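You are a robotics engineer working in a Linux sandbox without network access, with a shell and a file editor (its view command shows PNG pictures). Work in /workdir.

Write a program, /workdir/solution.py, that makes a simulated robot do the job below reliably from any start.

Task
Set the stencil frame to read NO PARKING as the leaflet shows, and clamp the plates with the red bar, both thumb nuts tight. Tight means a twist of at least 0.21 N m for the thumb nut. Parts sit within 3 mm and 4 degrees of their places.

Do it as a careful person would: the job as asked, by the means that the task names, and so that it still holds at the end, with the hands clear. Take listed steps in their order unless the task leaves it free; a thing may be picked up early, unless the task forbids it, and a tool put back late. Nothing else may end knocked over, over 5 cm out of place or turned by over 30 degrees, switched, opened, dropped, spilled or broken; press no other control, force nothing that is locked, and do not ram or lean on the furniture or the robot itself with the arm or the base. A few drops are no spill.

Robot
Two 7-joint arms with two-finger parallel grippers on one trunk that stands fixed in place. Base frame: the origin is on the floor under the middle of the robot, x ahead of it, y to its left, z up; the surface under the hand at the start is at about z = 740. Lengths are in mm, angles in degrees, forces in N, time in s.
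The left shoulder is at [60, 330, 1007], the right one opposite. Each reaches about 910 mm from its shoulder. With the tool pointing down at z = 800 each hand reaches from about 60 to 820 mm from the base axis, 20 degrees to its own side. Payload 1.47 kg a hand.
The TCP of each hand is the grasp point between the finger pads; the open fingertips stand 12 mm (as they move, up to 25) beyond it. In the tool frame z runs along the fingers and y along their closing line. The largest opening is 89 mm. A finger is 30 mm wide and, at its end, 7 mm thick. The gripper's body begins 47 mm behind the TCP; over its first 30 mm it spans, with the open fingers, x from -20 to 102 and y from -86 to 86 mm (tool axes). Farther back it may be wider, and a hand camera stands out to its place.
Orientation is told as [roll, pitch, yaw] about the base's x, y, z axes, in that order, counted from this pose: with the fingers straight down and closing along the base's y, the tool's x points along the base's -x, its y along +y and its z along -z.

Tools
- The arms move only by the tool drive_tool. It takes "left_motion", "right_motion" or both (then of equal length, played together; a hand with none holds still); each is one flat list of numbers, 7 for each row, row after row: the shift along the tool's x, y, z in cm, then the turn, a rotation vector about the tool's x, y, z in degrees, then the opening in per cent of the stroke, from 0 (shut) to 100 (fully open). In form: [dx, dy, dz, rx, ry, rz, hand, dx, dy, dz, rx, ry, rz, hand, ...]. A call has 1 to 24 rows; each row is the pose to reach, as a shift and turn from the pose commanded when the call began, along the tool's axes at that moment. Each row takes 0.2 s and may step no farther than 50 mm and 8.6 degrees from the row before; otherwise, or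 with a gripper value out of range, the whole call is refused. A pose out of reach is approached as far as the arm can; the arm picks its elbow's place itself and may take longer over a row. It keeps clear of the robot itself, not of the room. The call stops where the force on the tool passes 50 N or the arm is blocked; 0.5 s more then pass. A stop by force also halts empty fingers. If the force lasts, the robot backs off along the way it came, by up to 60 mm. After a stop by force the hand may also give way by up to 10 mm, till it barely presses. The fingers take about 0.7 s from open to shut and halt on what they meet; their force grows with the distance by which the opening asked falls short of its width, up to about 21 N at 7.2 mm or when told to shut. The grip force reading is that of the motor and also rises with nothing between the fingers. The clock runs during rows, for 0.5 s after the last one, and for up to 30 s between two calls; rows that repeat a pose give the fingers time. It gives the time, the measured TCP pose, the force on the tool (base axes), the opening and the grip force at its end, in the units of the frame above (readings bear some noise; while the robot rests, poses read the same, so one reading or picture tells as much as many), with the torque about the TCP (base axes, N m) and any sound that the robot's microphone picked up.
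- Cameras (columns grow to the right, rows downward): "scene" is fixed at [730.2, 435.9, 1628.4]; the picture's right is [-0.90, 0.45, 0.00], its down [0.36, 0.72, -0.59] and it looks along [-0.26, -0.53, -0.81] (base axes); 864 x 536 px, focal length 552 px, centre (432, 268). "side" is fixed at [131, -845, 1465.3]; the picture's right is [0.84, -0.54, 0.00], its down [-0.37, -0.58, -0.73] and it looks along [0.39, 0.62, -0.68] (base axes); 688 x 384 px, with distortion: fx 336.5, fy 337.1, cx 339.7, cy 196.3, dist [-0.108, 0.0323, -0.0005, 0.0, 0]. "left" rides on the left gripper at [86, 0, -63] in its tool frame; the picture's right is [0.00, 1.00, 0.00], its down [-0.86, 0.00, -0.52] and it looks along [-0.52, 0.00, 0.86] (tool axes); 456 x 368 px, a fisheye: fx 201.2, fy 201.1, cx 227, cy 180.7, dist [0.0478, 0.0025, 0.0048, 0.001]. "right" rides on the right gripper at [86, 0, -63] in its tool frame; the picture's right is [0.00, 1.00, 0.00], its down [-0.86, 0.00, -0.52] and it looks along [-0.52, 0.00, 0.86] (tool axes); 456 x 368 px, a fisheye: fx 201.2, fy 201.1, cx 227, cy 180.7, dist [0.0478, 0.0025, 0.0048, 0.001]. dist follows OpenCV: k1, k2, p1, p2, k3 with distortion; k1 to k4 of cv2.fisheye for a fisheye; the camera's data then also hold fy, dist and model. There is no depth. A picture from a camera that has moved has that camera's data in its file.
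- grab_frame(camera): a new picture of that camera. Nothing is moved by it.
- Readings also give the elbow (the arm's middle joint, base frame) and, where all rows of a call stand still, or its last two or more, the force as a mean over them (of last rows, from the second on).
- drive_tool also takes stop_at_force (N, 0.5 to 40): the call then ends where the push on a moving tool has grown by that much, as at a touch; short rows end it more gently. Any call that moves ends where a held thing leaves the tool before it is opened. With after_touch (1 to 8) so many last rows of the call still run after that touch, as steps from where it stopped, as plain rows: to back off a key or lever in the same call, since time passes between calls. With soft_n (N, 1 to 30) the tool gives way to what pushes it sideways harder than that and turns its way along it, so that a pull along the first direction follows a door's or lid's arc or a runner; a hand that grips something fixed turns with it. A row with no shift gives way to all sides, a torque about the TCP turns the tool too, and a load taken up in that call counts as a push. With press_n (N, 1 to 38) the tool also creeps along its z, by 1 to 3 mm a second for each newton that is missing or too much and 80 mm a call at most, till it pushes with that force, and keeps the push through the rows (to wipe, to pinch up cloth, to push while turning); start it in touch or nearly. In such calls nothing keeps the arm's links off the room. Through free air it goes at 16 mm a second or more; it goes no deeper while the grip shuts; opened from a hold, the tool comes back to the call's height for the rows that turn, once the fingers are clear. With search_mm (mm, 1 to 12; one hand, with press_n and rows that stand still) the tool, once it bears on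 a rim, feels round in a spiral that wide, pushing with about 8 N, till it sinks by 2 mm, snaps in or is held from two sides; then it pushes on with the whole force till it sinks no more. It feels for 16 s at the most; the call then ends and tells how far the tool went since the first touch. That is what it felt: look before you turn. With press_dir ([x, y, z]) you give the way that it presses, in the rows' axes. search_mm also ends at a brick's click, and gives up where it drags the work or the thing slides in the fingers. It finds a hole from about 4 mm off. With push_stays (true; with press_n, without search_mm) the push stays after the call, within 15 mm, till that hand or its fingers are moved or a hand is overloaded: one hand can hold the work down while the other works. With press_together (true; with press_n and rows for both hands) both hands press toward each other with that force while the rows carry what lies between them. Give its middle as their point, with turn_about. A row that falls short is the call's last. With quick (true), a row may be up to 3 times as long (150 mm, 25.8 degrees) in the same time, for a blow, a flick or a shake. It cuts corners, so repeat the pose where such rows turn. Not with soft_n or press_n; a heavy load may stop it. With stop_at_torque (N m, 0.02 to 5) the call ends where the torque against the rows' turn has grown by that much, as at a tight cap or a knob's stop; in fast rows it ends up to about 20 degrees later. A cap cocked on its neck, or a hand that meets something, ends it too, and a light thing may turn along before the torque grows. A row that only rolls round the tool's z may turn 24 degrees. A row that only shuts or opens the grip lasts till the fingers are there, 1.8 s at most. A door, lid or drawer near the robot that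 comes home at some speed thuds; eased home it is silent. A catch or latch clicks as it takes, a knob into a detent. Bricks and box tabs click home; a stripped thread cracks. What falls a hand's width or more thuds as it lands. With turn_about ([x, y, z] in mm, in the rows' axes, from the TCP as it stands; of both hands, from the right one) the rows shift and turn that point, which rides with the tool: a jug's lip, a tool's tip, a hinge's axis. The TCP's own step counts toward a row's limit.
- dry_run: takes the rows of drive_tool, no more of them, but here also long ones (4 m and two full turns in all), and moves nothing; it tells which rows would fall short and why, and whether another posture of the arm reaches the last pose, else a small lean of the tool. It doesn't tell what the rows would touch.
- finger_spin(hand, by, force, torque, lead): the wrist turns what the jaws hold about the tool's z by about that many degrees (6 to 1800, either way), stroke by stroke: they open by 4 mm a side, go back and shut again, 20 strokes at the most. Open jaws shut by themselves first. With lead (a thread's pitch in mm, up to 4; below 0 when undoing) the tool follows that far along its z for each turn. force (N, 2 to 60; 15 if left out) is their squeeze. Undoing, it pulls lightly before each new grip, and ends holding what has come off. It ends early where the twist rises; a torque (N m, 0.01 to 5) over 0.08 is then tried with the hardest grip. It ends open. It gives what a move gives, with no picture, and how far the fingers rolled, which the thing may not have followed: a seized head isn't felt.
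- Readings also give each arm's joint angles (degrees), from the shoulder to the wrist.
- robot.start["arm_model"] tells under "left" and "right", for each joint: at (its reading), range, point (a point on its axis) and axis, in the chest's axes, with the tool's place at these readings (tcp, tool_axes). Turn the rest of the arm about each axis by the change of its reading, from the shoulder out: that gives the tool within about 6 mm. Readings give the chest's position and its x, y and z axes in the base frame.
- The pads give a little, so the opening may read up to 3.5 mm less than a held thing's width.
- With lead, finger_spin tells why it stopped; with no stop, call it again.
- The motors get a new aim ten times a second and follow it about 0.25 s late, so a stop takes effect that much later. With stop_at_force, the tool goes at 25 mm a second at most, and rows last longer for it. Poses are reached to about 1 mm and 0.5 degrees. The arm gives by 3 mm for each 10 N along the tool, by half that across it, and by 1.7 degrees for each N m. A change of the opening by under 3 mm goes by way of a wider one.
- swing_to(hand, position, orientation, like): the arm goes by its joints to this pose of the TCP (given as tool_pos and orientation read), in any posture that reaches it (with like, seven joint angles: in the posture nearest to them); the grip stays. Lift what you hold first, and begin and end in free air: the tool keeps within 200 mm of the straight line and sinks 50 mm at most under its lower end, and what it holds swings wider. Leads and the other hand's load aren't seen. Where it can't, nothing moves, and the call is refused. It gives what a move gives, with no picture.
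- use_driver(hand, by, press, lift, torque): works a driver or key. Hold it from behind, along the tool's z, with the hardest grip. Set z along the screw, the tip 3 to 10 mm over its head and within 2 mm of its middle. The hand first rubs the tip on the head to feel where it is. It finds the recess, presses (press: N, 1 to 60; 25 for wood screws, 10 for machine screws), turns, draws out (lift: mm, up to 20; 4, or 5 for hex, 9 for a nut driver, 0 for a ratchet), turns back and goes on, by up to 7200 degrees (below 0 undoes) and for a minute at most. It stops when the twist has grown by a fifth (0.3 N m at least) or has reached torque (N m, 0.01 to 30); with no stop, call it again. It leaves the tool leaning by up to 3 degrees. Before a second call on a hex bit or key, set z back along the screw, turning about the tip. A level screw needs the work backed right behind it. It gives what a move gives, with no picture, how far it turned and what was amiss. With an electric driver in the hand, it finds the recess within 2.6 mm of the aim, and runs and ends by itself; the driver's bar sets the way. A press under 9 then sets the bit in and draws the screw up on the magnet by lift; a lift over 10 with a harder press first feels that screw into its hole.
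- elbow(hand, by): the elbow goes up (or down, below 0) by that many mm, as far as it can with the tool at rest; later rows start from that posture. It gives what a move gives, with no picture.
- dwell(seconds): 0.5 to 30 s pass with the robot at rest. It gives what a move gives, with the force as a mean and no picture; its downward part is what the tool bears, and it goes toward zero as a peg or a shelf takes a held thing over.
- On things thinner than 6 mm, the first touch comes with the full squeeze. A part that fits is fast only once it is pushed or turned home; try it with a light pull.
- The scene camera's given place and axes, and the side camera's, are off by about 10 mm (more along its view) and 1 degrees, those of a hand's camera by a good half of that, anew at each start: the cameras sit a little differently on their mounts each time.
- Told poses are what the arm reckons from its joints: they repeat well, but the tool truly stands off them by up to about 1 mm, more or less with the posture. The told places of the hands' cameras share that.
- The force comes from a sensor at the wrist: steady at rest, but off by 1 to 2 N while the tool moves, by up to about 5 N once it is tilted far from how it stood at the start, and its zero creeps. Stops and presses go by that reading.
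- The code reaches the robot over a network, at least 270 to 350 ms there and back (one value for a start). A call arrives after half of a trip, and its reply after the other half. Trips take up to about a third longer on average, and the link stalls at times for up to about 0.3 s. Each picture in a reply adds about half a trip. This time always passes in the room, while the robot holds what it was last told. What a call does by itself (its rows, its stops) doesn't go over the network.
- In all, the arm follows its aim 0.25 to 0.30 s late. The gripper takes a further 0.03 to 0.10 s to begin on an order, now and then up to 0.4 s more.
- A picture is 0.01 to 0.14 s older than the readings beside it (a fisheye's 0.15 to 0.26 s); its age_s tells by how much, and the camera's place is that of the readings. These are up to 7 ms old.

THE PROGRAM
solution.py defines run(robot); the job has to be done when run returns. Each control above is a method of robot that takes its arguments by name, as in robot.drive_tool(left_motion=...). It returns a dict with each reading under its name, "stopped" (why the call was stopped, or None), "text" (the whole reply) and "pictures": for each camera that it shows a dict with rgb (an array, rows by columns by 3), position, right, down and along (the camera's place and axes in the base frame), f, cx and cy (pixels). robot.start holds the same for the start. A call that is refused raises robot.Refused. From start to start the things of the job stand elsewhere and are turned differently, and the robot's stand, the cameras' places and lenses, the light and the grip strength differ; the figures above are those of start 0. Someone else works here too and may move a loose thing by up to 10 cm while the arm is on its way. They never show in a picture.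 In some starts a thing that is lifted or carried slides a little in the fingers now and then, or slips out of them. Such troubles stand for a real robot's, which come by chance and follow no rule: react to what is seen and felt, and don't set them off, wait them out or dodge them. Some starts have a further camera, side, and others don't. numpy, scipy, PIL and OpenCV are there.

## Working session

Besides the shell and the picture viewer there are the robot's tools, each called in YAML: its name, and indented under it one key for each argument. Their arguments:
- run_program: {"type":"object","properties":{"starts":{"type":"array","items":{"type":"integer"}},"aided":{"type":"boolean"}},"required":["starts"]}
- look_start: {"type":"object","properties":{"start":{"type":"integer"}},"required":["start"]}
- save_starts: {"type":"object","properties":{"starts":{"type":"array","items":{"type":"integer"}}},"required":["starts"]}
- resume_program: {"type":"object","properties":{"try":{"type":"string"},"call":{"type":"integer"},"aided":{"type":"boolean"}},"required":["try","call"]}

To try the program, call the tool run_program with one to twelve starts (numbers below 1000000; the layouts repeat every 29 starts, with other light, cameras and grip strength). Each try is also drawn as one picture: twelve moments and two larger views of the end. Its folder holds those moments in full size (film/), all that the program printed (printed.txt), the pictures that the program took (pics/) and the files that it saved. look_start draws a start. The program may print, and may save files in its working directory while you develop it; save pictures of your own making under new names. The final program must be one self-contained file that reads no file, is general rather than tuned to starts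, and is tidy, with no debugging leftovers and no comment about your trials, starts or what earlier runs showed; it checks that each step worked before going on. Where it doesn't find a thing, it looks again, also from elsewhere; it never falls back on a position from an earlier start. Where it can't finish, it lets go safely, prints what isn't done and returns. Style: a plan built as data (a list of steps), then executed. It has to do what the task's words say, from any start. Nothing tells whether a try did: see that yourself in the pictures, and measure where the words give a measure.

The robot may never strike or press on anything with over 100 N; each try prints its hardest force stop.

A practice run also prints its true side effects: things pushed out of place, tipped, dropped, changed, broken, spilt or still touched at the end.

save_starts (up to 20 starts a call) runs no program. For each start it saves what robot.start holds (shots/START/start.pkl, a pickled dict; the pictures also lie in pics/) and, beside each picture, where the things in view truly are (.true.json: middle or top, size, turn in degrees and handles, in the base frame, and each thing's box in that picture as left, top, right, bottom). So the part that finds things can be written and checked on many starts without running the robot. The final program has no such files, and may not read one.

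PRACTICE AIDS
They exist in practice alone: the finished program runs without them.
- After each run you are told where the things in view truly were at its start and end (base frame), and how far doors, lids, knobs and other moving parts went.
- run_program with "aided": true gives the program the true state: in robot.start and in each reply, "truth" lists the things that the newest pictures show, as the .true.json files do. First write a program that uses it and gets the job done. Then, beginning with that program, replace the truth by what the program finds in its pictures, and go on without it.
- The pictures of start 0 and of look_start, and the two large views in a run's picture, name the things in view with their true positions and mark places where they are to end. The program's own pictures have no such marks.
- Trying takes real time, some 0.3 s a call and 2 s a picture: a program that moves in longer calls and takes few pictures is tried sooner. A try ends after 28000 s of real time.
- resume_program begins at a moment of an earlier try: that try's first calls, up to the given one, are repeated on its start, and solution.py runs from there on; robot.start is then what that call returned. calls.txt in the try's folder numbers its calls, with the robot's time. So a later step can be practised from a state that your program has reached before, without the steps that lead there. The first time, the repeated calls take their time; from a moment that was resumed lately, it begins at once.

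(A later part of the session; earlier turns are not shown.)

View /workdir/v/a.png

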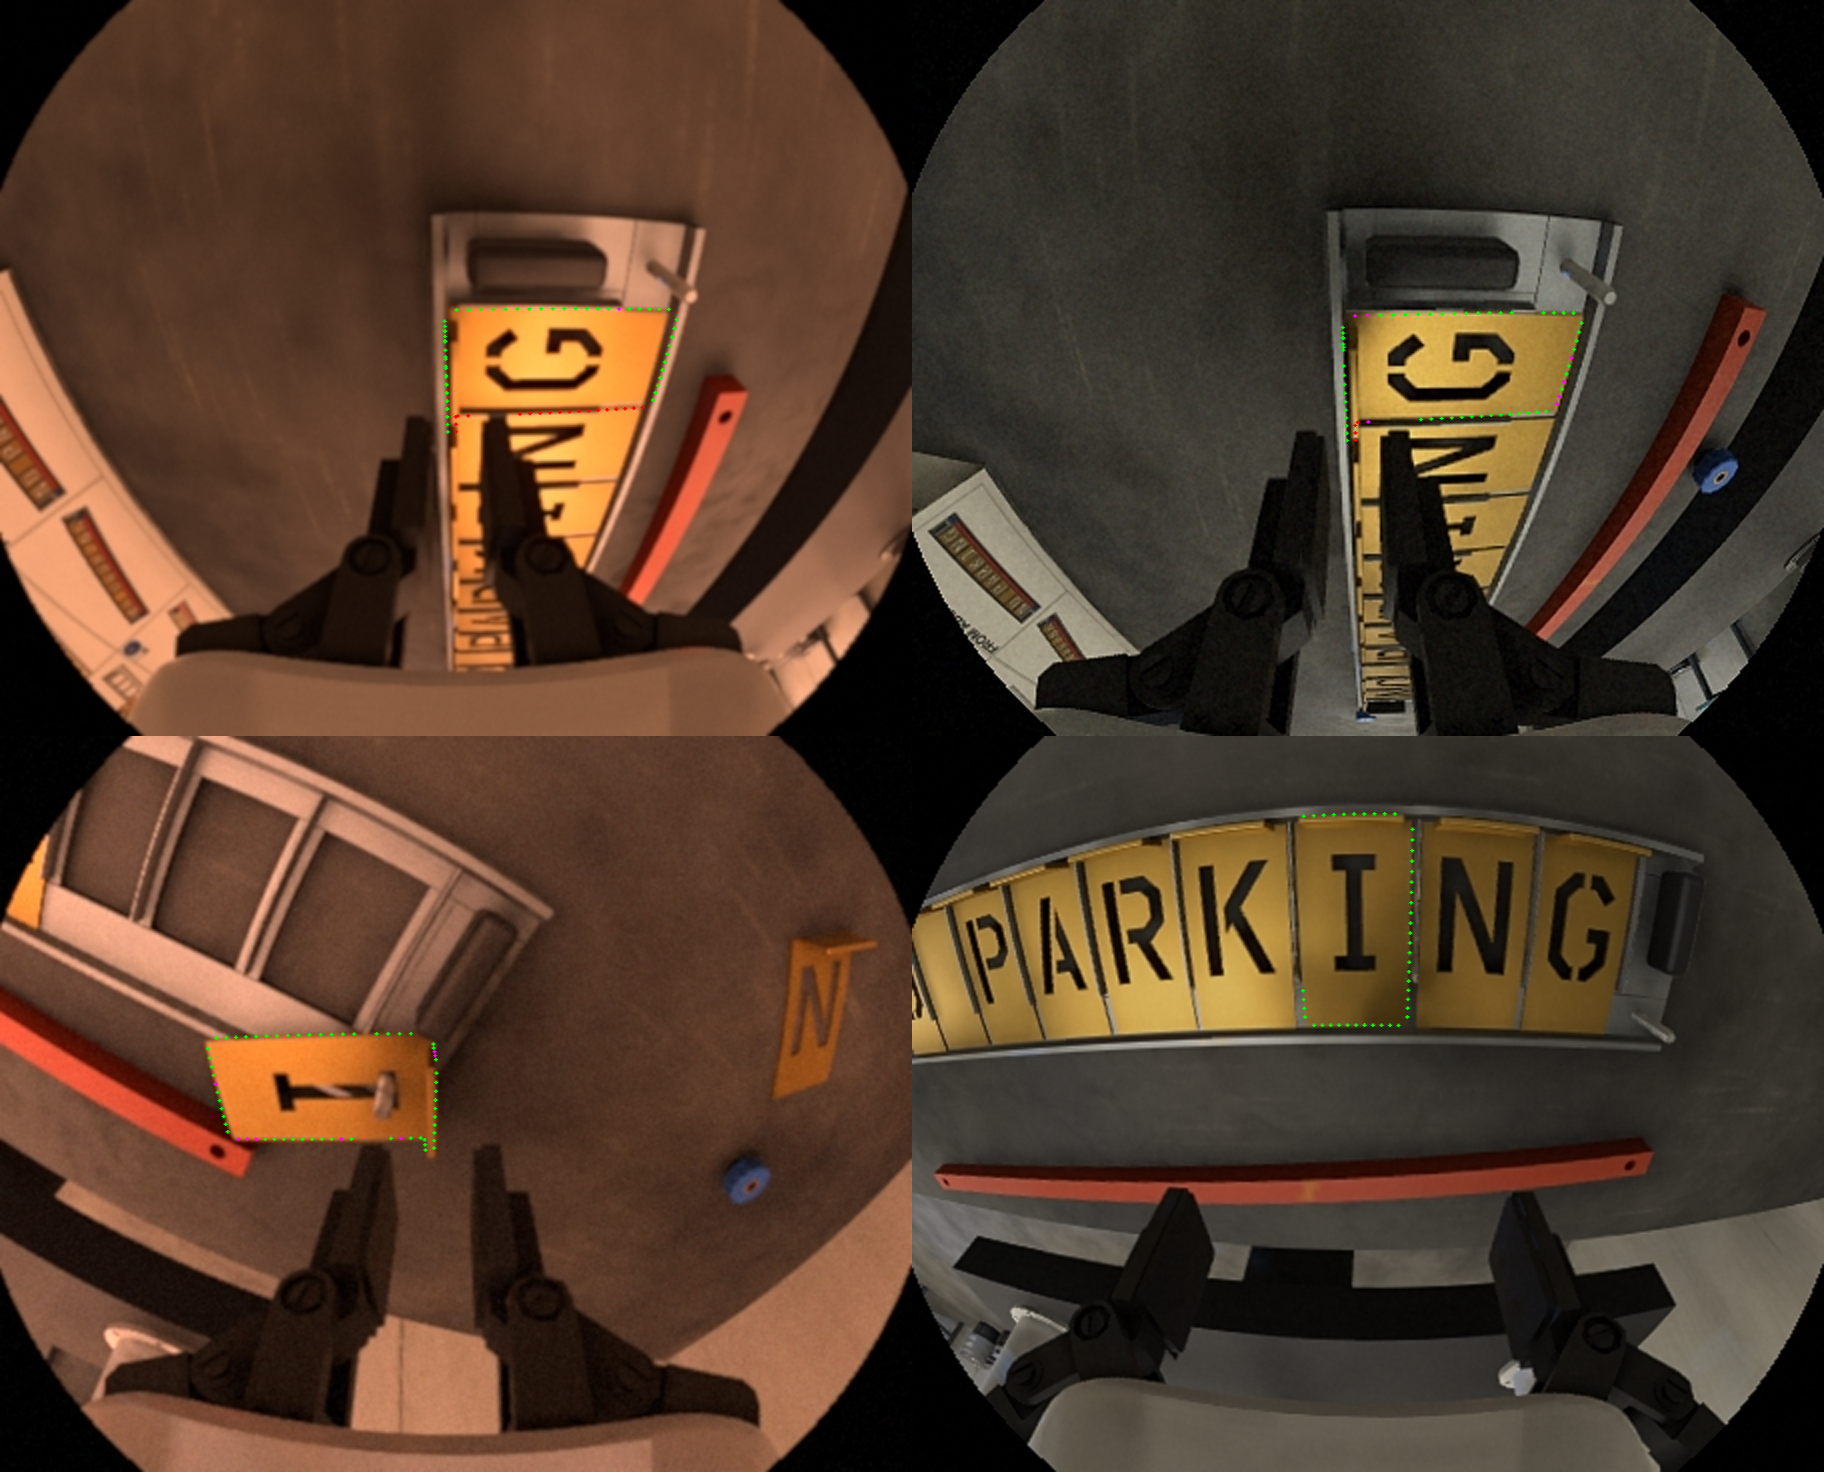

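```bash
cd /workdir; ls; wc -l src/*; cat src/c_job.py
```

```text
bak
dev
pics
runs
shots
solution.py
src
start0
v
  574 src/a_see.py
  272 src/b_move.py
  558 src/c_job.py
 1404 total


# ----------------------------------------------------------------------------------------- the job

HOVER = 45.0
TRIES = 8
SIGHT_ERROR = 2.0
NUT_SEAT_HEIGHT = TABLE + 23.0
SNUG, TIGHT = 0.1, 0.3  # N m
NUDGES = (0, 1.3, -1.3, 2.6, -2.6, 3.9, -3.9)  # along the text, to feel for a plate's pocket
SEATED = (5.0, 2.3, 6.5, 5.0, 6.3, 3.0)  # how far off a fitted part may seem, along and about x, y and z

# Places to look from: ahead of the frame, to the arm's own side of it, height, winding of the wrist.
NEAR_LOOKOUTS = [(20, 270, 260, 35), (10, 70, 190, 80), (-10, 240, 140, 180), (10, 380, 190, 270)]
FAR_LOOKOUTS = [(130, 420, 200, 35), (30, 60, 200, 35), (0, 430, 200, 270), (-60, 300, 200, 180)]


@dataclass
class Grasp:
    hold: np.ndarray  # the tool's pose in the part's axes
    opening: float
    lean: float
    slack: tuple  # how far the part may slide in the fingers
    direct: bool  # whether the part can be fitted in this grasp, not only fetched


def grasp_at(point, yaw, lean, opening, slack, direct=True):
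    """A grasp with the lowest corners of the fingertips level with this point of the part."""
    sine = np.sin(np.radians(lean))
    tips = pose(point, (0, 0, yaw)) @ pose((-8 * sine, 0, 13 * abs(sine)))
    hold = tips @ pose(turn=(0, lean, 0)) @ DOWN @ pose((0, 0, -fingertip(0)))
    return Grasp(hold, opening, abs(lean), slack, direct)


LEANS = range(-25, 46, 5)  # a positive lean raises the camera
GRASPS = {
    PLATE: [grasp_at((0, TAB_Y, 8), yaw, lean, 22, (5, 0.5, 5, 0.5, 8, 0.3)) for yaw in (0, 180) for lean in LEANS]
    + [grasp_at((0, TAB_Y, 4), yaw, lean, 52, (0.5, 5, 5, 8, 0.5, 3), False) for yaw in (90, 270) for lean in LEANS],
    NUT: [grasp_at((0, 0, 5), yaw, lean, 42, (3, 3, 0.3, 1, 1, 0.1), not lean)
          for yaw in range(0, 360, 15) for lean in (0, -20, 20)],
}
BAR_GRASPS = {side: [grasp_at((-side * x, 0, 7), 90 - side * 90, lean, 34, (10, 3, 1, 1, 0.3, 1))
                     for x in range(125, 246, 15) for lean in range(-20, 21, 10)] for side in (-1, 1)}


def rightwards(bar):
    """Of the two poses that describe how the bar lies, the one whose x points to the robot's right."""
    return bar if bar[1, 0] < 0 else bar @ pose(turn=(0, 0, 180))


def seated(found, goal):
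    return found.support > 0.6 and np.all(np.abs(offset(goal, found.pose)) < SEATED)


def spanning(left, right):
    """The pose of the bar with its holes at these points."""
    along = unit(right - left)
    across = unit(np.cross((0, 0, 1), along))
    result = pose((left + right) / 2)
    result[:3, :3] = np.c_[along, across, np.cross(along, across)]
    return result


class Job:
    def __init__(self, robot):
        self.hands = Hands(robot)
        self.arms = self.hands.arms
        self.frame = None
        self.leaflet = None
        self.loose = []
        self.fitted = {}
        self.sources = {}  # where each loaded hand stood as it took its part

    # ---- what stands where

    def screens(self, *but):
        """The (pose, boxes) pairs of all that may hide a part or stand in a finger's way."""
        parts = [part for part in [*self.loose, *self.fitted.values()] if part not in but]
        return [(part.pose, part.shape.boxes) for part in parts]

    def fixed_screens(self):
        fitted = [(part.pose, part.shape.boxes) for part in self.fitted.values()]
        return [(self.leaflet, LEAFLET.boxes), (self.frame, FRAME.screens), *fitted]

    def other(self, arm):
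        return next(other for other in self.arms if other is not arm)

    def arm_for(self, where):
        """The arm on whose side of the frame's middle this place lies."""
        return max(self.arms, key=lambda arm: arm.side * (where[1, 3] - self.frame[1, 3]))

    def tall_things(self, arm):
        things = [(self.other(arm).pose, [((-60, 105), (-75, 75), (-330, 25))])]
        if self.leaflet is not None:
            things.append((self.leaflet, [((-215, 215), (0, 300), (-175, 0))]))
        return things

    def lookout(self, arm, ahead, aside, height, winding):
        x, y, _ = self.frame[:3, 3]
        return arm.upright((max(x, 410) + ahead, y + arm.side * aside, TABLE + height), winding)

    def facing_frame(self, arm, place):
        """The upright tool pose at this place that has the camera most nearly over the frame."""
        mark = self.frame @ pose((0.97 * placed(inv(self.frame), place)[0], 50, 0))
        tools = [arm.upright(place, winding) for winding in range(35, 330, 5)]
        return min(tools, key=lambda tool: apart(tool @ CAMERA_MOUNT, mark))

    def park(self, arm):
        place = arm.upright((390, self.frame[1, 3] / 2 + arm.side * 500, TABLE + 170), 120)
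        if apart(arm.pose, place) > 10:
            self.hands.travel(arm, place, self.tall_things(arm))

    def go(self, arm, target, load=()):
        other = self.other(arm)
        if min(other.side * (other.pose[1, 3] - where[1, 3]) for where in (arm.pose, target)) < 380:
            self.park(other)
        self.hands.travel(arm, target, self.tall_things(arm), load)

    def notice(self, views, near=None):
        """Enter the loose parts that these views show."""
        screens = self.fixed_screens()
        found = find_plates(views, screens, near) + find_nuts(views, screens, near)
        if "bar" not in self.fitted and not any(part.name == "bar" for part in self.loose):
            found += find_bar(views, screens)
        for part in found:
            def same(other):
                return other.shape is part.shape and apart(other.pose, part.pose) < 20
            if not any(map(same, self.fitted.values())):
                self.loose = [other for other in self.loose if not same(other)] + [part]

    def seek(self, name):
        """The loose parts of this name; looks round if none is known."""
        lookouts = [(arm, place) for places in (FAR_LOOKOUTS, NEAR_LOOKOUTS) for arm in self.arms for place in places]
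        views = []
        while not any(part.name == name for part in self.loose):
            require(lookouts, "the part is nowhere to be seen")
            arm, place = lookouts.pop(0)
            arm.grip = FULL_OPENING
            self.go(arm, self.lookout(arm, *place))
            views.append(self.hands.look(arm))
            self.notice(views)
        return [part for part in self.loose if part.name == name]

    def note_fitted(self, key, part, where):
        self.loose.remove(part)
        self.fitted[key], part.pose = part, where

    def look_round(self, arm, near):
        """Look from higher up at a place where a part has gone missing."""
        azimuth, distance = arm.stance(near @ DOWN)[:2]
        winding = np.clip(arm.stance(arm.pose)[3], 35, 325)
        places = [arm.pose_at(azimuth, reach, TABLE + 170, winding) for reach in np.arange(np.clip(distance, 300, 640), 280, -20)]
        arm.grip = FULL_OPENING
        free = [place for place in places if clearance(place, hand_balls(arm.grip), self.tall_things(arm)) > 20]
        self.go(arm, free[0] if free else places[-1])
        self.notice([self.hands.look(arm)], near)

    def frame_in(self, view, held=None, where=None):
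        """The frame's pose as this view shows it past a held part; takes note if the frame has shifted."""
        screens = self.screens(held, *(part for part in self.fitted.values() if part.shape is not NUT))
        screens += [(where, held.shape.boxes)] if held else []
        guess = self.frame
        if "bar" in self.fitted:
            guess = fit(BAR, self.frame @ BAR_SEAT, [view], LYING, 20, screens).pose @ inv(BAR_SEAT)
            guess = on_table(*guess[:2, 3], yaw_of(guess))
        found = best_of(fit(assembly(self.fitted), guess, [view], NUDGED, span, screens) for span in (4, 10))
        if found.support < 0.6:
            found = max(found, find_frame(view, LYING, self.frame, self.fitted, screens),
                        key=lambda other: other.support - apart(other.pose, self.frame) / 500)
            require(found.support > 0.5, "the frame is not where it was")
        seen = on_table(*found.pose[:2, 3], yaw_of(found.pose))
        drift = apart(seen @ inv(self.frame) @ view.camera, view.camera)
        shift = between(self.frame, seen, 1 - SIGHT_ERROR / max(drift, SIGHT_ERROR)) @ inv(self.frame)
        self.frame = shift @ self.frame
        for part in self.fitted.values():
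            part.pose = shift @ part.pose
        return found.pose

    # ---- picking and carrying

    def awkwardness(self, arm, grasp, where, obstacles):
        """How badly the hand stands when it holds a part at this pose; infinite if it cannot."""
        tool, balls = where @ grasp.hold, hand_balls(grasp.opening)
        if not (arm.reaches(tool) and arm.reaches(raised(tool, HOVER))):
            return np.inf
        room = clearance(tool, balls, self.tall_things(arm)[1:])
        if room <= 0:
            return np.inf
        stretch, winding = arm.stretch(tool), arm.stance(tool)[3]
        excesses = [0.3 * (stretch - 600), 0.2 * (190 - stretch), 0.2 * (abs(winding - 180) - 120),
                    0.7 * (20 - arm.wrist_bend(tool)), 0.5 * (30 - room), 8 * (5 - clearance(tool, balls, obstacles)),
                    0.03 * arm.side * (self.frame[1, 3] - tool[1, 3])]
        return 0.4 * grasp.lean + sum(max(0.0, excess) for excess in excesses)

    def best_way(self, part, start, goal, direct=True):
        """The easiest way to bring a part from one pose to another: cost, arm, grasp and last pose."""
        obstacles = self.screens(part) + [(self.frame, FRAME.boxes)]
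        facing = {arm: self.facing_frame(arm, goal[:3, 3]) for arm in self.arms}
        ways = [(np.inf, None, None, goal)]
        for arm, grasp in product(self.arms, GRASPS[part.shape]):
            cost = self.awkwardness(arm, grasp, start, obstacles) if grasp.direct or not direct else np.inf
            if cost < np.inf:
                end = goal
                if part.shape is NUT:
                    end = pose(goal[:3, 3], (0, 0, yaw_of(facing[arm]) - yaw_of(grasp.hold)))
                cost += self.awkwardness(arm, grasp, end, [] if direct else obstacles)
                windings = [arm.stance(tool)[3] for tool in (arm.pose, start @ grasp.hold, end @ grasp.hold)]
                ways.append((cost + 0.01 * np.abs(np.diff(windings)).sum(), arm, grasp, end))
        return min(ways, key=lambda way: way[0])

    def best_stopover(self, part, goal):
        """The easiest way to a free spot on the table from which the part can be taken on to its goal."""
        obstacles = self.screens(part) + [(self.frame, FRAME.boxes)] + self.tall_things(self.arms[0])[1:]
        footprint = np.array([(0, 0, 0, norm(corners(part.shape.boxes)[:, :2], axis=1).max())])
        steps = product(range(-120, 241, 20), range(-450, 451, 30))
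        spots = [on_table(*(self.frame[:2, 3] + step), 0) for step in steps]
        spots = [spot for spot in spots if clearance(spot, footprint, obstacles) > 12]
        shoulders = [pose(self.arm_for(where).shoulder) for where in (part.pose, goal)]
        spots.sort(key=lambda spot: max(520, *(apart(spot, shoulder) for shoulder in shoulders))
                   + 0.1 * apart(spot, part.pose))
        ways = [(np.inf, None, None, goal)]
        for spot, yaw in product(spots[:12:2], range(0, 360, 45)):
            cost, arm, grasp, stop = self.best_way(part, part.pose, spot @ pose(turn=(0, 0, yaw)), direct=False)
            if cost < min(way[0] for way in ways):
                ways.append((cost + self.best_way(part, stop, goal)[0], arm, grasp, stop))
        return min(ways, key=lambda way: way[0])

    def confirm(self, part, views):
        """Measure a loose part from close by; gives whether it is the same and about where it was."""
        screens, former = self.fixed_screens(), (part.name, part.pose)
        if part.shape is PLATE:
            found = identify_plate(part.pose, views, screens)
        else:
            fitted = best_of(loose_fits(part.shape, part.pose, views, screens))
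            found = Part(part.name, part.shape, fitted.pose) if fitted.support > 0.55 else None
        if found is None:
            self.loose.remove(part)
            self.look_round(views[0].arm, part.pose)
            return False
        part.name, part.pose = found.name, found.pose
        return part.name == former[0] and norm(offset(former[1], part.pose)) < 12

    def take(self, targets):
        """Sink onto these grasps, shut the fingers and lift."""
        require(not self.hands.lower(targets, step=5), "the fingers met something")
        self.hands.set_grip(targets, 0)
        require(all(arm.holds_something() for arm in targets), "the fingers closed on nothing")
        self.sources = {arm: arm.pose for arm in targets}
        self.hands.lift(targets, HOVER)

    def pick(self, arm, part, grasp):
        """Take a loose part and lift it; gives its pose in the tool's axes."""
        arm.grip = grasp.opening
        self.go(arm, raised(part.pose @ grasp.hold, HOVER))
        require(self.confirm(part, [self.hands.look(arm)]), "the part does not lie where it was seen")
        self.take({arm: part.pose @ grasp.hold})
        held = inv(self.sources[arm]) @ part.pose
        held[1, 3] = inv(grasp.hold)[1, 3]
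        return held

    def carry(self, arm, part, grasp, held, goal):
        """Bring the held part over a pose; gives a view from there and how the part now sits."""
        try:
            self.go(arm, raised(goal, HOVER) @ inv(held), placed(held, corners(part.shape.boxes)))
        finally:
            part.pose = on_table(*(arm.pose @ held)[:2, 3], yaw_of(arm.pose @ held))
        view = self.hands.look(arm)
        found = best_of(fit(part.shape, view.tool @ held, [view], grasp.slack, span, self.screens(part))
                        for span in (3, 6, 12))
        require(found.support > 0.5, "the part is no longer in the fingers")
        return view, inv(view.tool) @ found.pose

    def let_go(self, arms, opening):
        self.hands.set_grip(arms, opening)
        self.sources = {}
        self.hands.lift(arms, HOVER)

    def fetch(self, name, goal):
        """Pick a part up in a grasp that suits its goal, moving it closer first if there is none."""
        part = max(self.seek(name), key=lambda part: self.arm_for(goal).side * part.pose[1, 3])
        cost, arm, grasp, end = self.best_way(part, part.pose, goal)
        if cost > 30:
            detour, helper, first_grasp, stop = self.best_stopover(part, goal)
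            if detour + 15 < cost:
                _, held = self.carry(helper, part, first_grasp, self.pick(helper, part, first_grasp), stop)
                self.hands.move({helper: raised(stop, 10) @ inv(held)})
                self.hands.lower({helper: raised(stop, -3) @ inv(held)})
                self.let_go([helper], first_grasp.opening)
                cost, arm, grasp, end = self.best_way(part, part.pose, goal)
        require(arm, "no hand can take the part where it lies")
        return arm, part, grasp, self.pick(arm, part, grasp), end

    def bring_back(self):
        """Bring the held part back over the place where it was taken."""
        targets = {arm: raised(source, HOVER) for arm, source in self.sources.items()}
        self.hands.lift(targets, max(2, *(target[2, 3] - arm.pose[2, 3] for arm, target in targets.items())))
        if len(targets) == 1:
            self.go(*targets.popitem())
        else:
            self.hands.move(targets, step=15)

    def recover(self):
        """Set down whatever the hands hold, where it came from if they can, and raise them."""
        if self.sources and all(arm.holds_something() for arm in self.sources):
            with suppress(Trouble):
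                self.bring_back()
        self.sources = {}
        loaded = [arm for arm in self.arms if arm.holds_something()]
        if loaded:
            self.hands.lower({arm: raised(arm.pose, TABLE + fingertip(0) + 3 - arm.pose[2, 3]) for arm in loaded})
            self.hands.set_grip(loaded, max(arm.opening for arm in loaded) + 14)
        for arm in self.arms:
            if arm.pose[2, 3] < TABLE + 85:
                self.hands.lift([arm], TABLE + 90 - arm.pose[2, 3])

    # ---- the steps

    def locate_frame(self):
        for x, y, winding in ((430, 300, 35), (430, 200, 90), (460, 220, 55)):
            fits = []
            for arm in self.arms:
                self.hands.swing(arm, arm.upright((x, arm.side * y, TABLE + 260), winding))
            for arm in self.arms:
                fits.append(find_frame(self.hands.look(arm), UNCALIBRATED))
            if min(found.support for found in fits) > 0.5 and norm(offset(fits[0].pose, fits[1].pose)) < 45:
                middle = between(fits[0].pose, fits[1].pose, 0.5)
                self.frame = on_table(*middle[:2, 3], yaw_of(middle))
                return
        raise Trouble("the frame is nowhere to be seen")

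    def survey(self):
        """Calibrate the hand cameras on the frame, and find the leaflet and the parts."""
        views, frames = [], []
        for arm in self.arms:
            arm.mount = CAMERA_MOUNT
        self.locate_frame()
        for arm in self.arms:
            self.park(self.other(arm))
            for lookout in NEAR_LOOKOUTS:
                self.hands.swing(arm, self.lookout(arm, *lookout))
                views.append(self.hands.look(arm))
            found = calibrate(arm, [view for view in views if view.arm is arm], self.frame)
            require(found.support > 0.65, "the pictures of the frame disagree")
            frames.append(found.pose)
            self.frame = between(frames[0], frames[-1], 0.5)
        require(apart(*frames) < 4, "the two cameras disagree")
        leaflet = find_leaflet(views)
        require(leaflet.support > 0.4, "the leaflet is nowhere to be seen")
        self.leaflet = leaflet.pose
        self.notice(views)

    def feel_for_pocket(self, arm, goal, held):
        """Set the held plate down here and there till it sinks between the dividers."""
        def touch_down(nudge):
            seat = goal @ pose((nudge, 0, 0)) @ inv(held)
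            self.hands.move({arm: raised(seat, 11)}, step=10)
            self.hands.lower({arm: raised(seat, -3)})
            return arm.pose[2, 3] - seat[2, 3]

        heights = []
        for nudge in NUDGES:
            heights.append(touch_down(nudge))
            if heights[-1] < 2 or np.ptp(heights) > 3:
                break
        if heights[-1] > min(heights) + 2:
            touch_down(NUDGES[np.argmin(heights)])

    def set_plate(self, index):
        arm, plate, grasp, held, goal = self.fetch(TEXT[index], self.frame @ pocket(index))
        beside = [goal @ pose((shift, 0, 0)) for shift in (45, 30, 15) if held[0, 0] < 0]
        beside = [where for where in beside if arm.reaches(raised(where, HOVER) @ inv(held))]
        view, held = self.carry(arm, plate, grasp, held, [*beside, goal][0])
        plate.pose = goal = self.frame_in(view, plate, view.tool @ held) @ pocket(index)
        self.hands.move({arm: raised(goal, 38) @ inv(held)})
        self.feel_for_pocket(arm, goal, held)
        self.let_go([arm], 14)

        found = fit_anyhow(PLATE, goal, [self.hands.look(arm)], self.fixed_screens())
        plate.pose = found.pose
        require(seated(found, goal), "the plate does not lie in its pocket")
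        self.note_fitted(index, plate, self.frame @ pocket(index))

    def check_text(self):
        """Read the plates in the frame, and set again those that are amiss."""
        for index in range(len(TEXT)):
            if index not in self.fitted:
                self.set_plate(index)
        for half in (range(5), range(5, 10)):
            middle = self.frame @ pocket(half[2]) @ pose((0, -70, 110))
            arm = self.arm_for(middle)
            arm.grip = FULL_OPENING
            self.go(arm, self.facing_frame(arm, middle[:3, 3]))
            view = self.hands.look(arm)
            frame = self.frame_in(view)
            for index in half:
                plate, goal = self.fitted.pop(index), frame @ pocket(index)
                found = fit_anyhow(PLATE, goal, [view], self.fixed_screens())
                letter, _ = read_letter(found.pose, [view], self.fixed_screens())
                if seated(found, goal) and letter == TEXT[index]:
                    self.fitted[index] = plate
                else:
                    self.loose.append(plate)
        require(len(self.fitted) == len(TEXT), "a plate is amiss")

    def pick_bar(self, bar):
        """Both hands take the bar, each with its camera over one hole; gives their poses in its axes."""
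        bar.pose, goal = rightwards(bar.pose), rightwards(self.frame @ BAR_SEAT)
        obstacles = self.screens(bar) + [(self.frame, FRAME.boxes)]
        grasps, views = {}, []
        for arm in self.arms:
            costs = [self.awkwardness(arm, grasp, bar.pose, obstacles) + self.awkwardness(arm, grasp, goal, [])
                     + 0.1 * abs(abs((grasp.hold @ CAMERA_MOUNT)[0, 3]) - STUD_X) for grasp in BAR_GRASPS[arm.side]]
            require(min(costs) < np.inf, "the bar is out of reach")
            grasps[arm] = BAR_GRASPS[arm.side][np.argmin(costs)]
        for arm in sorted(self.arms, key=lambda arm: arm.side * (arm.pose[1, 3] - self.frame[1, 3])):
            arm.grip = grasps[arm].opening
            self.hands.travel(arm, raised(bar.pose @ grasps[arm].hold, HOVER), self.tall_things(arm))
            views.append(self.hands.look(arm))
        require(self.confirm(bar, views), "the bar does not lie where it was seen")
        self.take({arm: bar.pose @ grasp.hold for arm, grasp in grasps.items()})
        return {arm: inv(bar.pose) @ source for arm, source in self.sources.items()}

    def lay_bar(self):
        bar = self.seek("bar")[0]
        holds = self.pick_bar(bar)
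        beside = rightwards(self.frame @ BAR_SEAT @ pose((0, -40, HOVER - 3)))
        way = paced(lambda share: between(raised(bar.pose, HOVER), beside, share), step=25, turn=2)
        self.hands.follow({arm: [where @ hold for where in way] for arm, hold in holds.items()})

        holes, studs = [], []
        for arm in self.arms:
            view = self.hands.look(arm)
            found = fit(BAR, view.tool @ inv(holds[arm]), [view], BAR_GRASPS[arm.side][0].slack)
            require(found.support > 0.5, "the bar is no longer in the fingers")
            frame = self.frame_in(view, bar, found.pose)
            holes.append(placed(found.pose, (-arm.side * STUD_X, 0, 0)))
            studs.append(placed(rightwards(frame @ BAR_SEAT), (-arm.side * STUD_X, 0, 0)))
        goal = spanning(*studs)
        seats = {arm: goal @ inv(spanning(*holes)) @ arm.pose for arm in self.arms}

        def over_seats(height):
            return {arm: raised(seat, height) for arm, seat in seats.items()}

        def gap():
            return max(arm.pose[2, 3] - seat[2, 3] for arm, seat in seats.items())

        self.hands.move(over_seats(42), step=15)
        self.hands.move(over_seats(35))
        self.hands.lower(over_seats(-3), force=8)
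        if gap() > 20:
            self.hands.wiggle(self.arms, 3.5)
            self.hands.lower(over_seats(-3), force=8)
        require(gap() < 20, "the bar does not go over the studs")
        self.let_go(self.arms, 32)

        found = fit(BAR, goal, [self.hands.look(arm) for arm in self.arms], LYING, 4)
        bar.pose = found.pose
        require(seated(found, goal), "the bar does not lie on the plates")
        self.note_fitted("bar", bar, self.frame @ BAR_SEAT)

    def thread_nut(self, side):
        arm, nut, grasp, held, goal = self.fetch("nut", self.frame @ stud(side))
        view, held = self.carry(arm, nut, grasp, held, raised(goal, -20))
        goal[:3, 3] = (self.frame_in(view, nut, view.tool @ held) @ stud(side))[:3, 3]

        def on_stud():
            require(arm.holds_something(), "the nut is no longer in the fingers")
            return offset(goal, arm.pose @ held)[2] < -3

        self.hands.move({arm: raised(goal, 5) @ inv(held)}, step=10)
        self.hands.lower({arm: raised(goal, -8) @ inv(held)}, step=1)
        if not on_stud():
            self.hands.press(arm)
        if not on_stud():
            self.hands.press(arm, search_mm=4)
        require(on_stud(), "the nut does not go on the stud")
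        self.note_fitted(("nut", side), nut, arm.pose @ held)
        self.sources = {}
        self.hands.spin(arm, 450, SNUG)
        self.let_go([arm], grasp.opening)

    def set_nut(self, side):
        """Put a nut on this stud unless it has one, and measure it; gives the tool pose to turn it in."""
        if ("nut", side) not in self.fitted:
            self.thread_nut(side)
        nut, grasp = self.fitted["nut", side], GRASPS[NUT][0]
        arm = self.arm_for(nut.pose)
        arm.grip = grasp.opening
        self.go(arm, raised(self.facing_frame(arm, (nut.pose @ grasp.hold)[:3, 3]), 25))
        view = self.hands.look(arm)
        x, y, _ = (self.frame_in(view) @ stud(side))[:3, 3]
        found = fit(NUT, pose((x, y, nut.pose[2, 3])), [view], (0.3, 0.3, 10, 0.3, 0.3, 0.1))
        if found.support < 0.3:
            del self.fitted["nut", side]
        require(found.support > 0.6 and norm(found.pose[:2, 3] - (x, y)) < 3, "the nut is not on its stud")
        nut.pose = pose(found.pose[:3, 3])
        return arm, nut, self.facing_frame(arm, (nut.pose @ grasp.hold)[:3, 3])

    def turn_nut(self, side, torque, play=-np.inf):
        """Screw a nut down till it takes this torque, or has only this much play over the bar."""
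        resists = False
        for _ in range(6):
            arm, nut, tool = self.set_nut(side)
            gap = nut.pose[2, 3] - NUT_SEAT_HEIGHT
            if resists or gap < play + 0.5:
                require(gap < 2, "the nut binds above the bar")
                return
            require(not self.hands.lower({arm: tool}, step=5), "the fingers met something")
            resists = self.hands.spin(arm, min(900, 360 * (gap - play) / THREAD_PITCH), torque)
            self.hands.lift([arm], 25)
        raise Trouble("the nut does not go down")

    def withdraw(self):
        for arm in self.arms:
            self.hands.lift([arm], 40)
            self.park(arm)


# The studs stand beyond the plates, so a nut that bears alone would lever the bar's other end up.
PLAN = [
    ("find the frame and the parts", Job.survey),
    *((f"set plate {index + 1}, '{letter}'", Job.set_plate, index) for index, letter in enumerate(TEXT)),
    ("check the text", Job.check_text),
    ("lay the bar over the studs", Job.lay_bar),
    ("set the first nut on its stud", Job.set_nut, -1),
    ("run the first nut down", Job.turn_nut, -1, SNUG, 0.7),
    ("set the second nut on its stud", Job.set_nut, 1),
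    ("run the second nut down", Job.turn_nut, 1, SNUG),
    ("tighten the first nut", Job.turn_nut, -1, TIGHT),
    ("tighten the second nut", Job.turn_nut, 1, TIGHT),
    ("check that the first nut is still tight", Job.turn_nut, -1, TIGHT),
    ("check that the second nut is still tight", Job.turn_nut, 1, TIGHT),
    ("take the hands away", Job.withdraw),
]


def carry_out(job, title, action, *arguments):
    """Try a step till it works; gives whether it did."""
    for _ in range(TRIES):
        try:
            action(job, *arguments)
            return True
        except Trouble as trouble:
            print(f"{title}: {trouble}")
        try:
            job.recover()
        except Trouble as trouble:
            print(f"letting go: {trouble}")
    return False


def run(robot):
    job = Job(robot)
    for number, step in enumerate(PLAN):
        if not carry_out(job, *step):
            print("Not done:", "; ".join(title for title, *_ in PLAN[number:]))
            return
    print(f"The frame reads {TEXT} and is clamped.")
```

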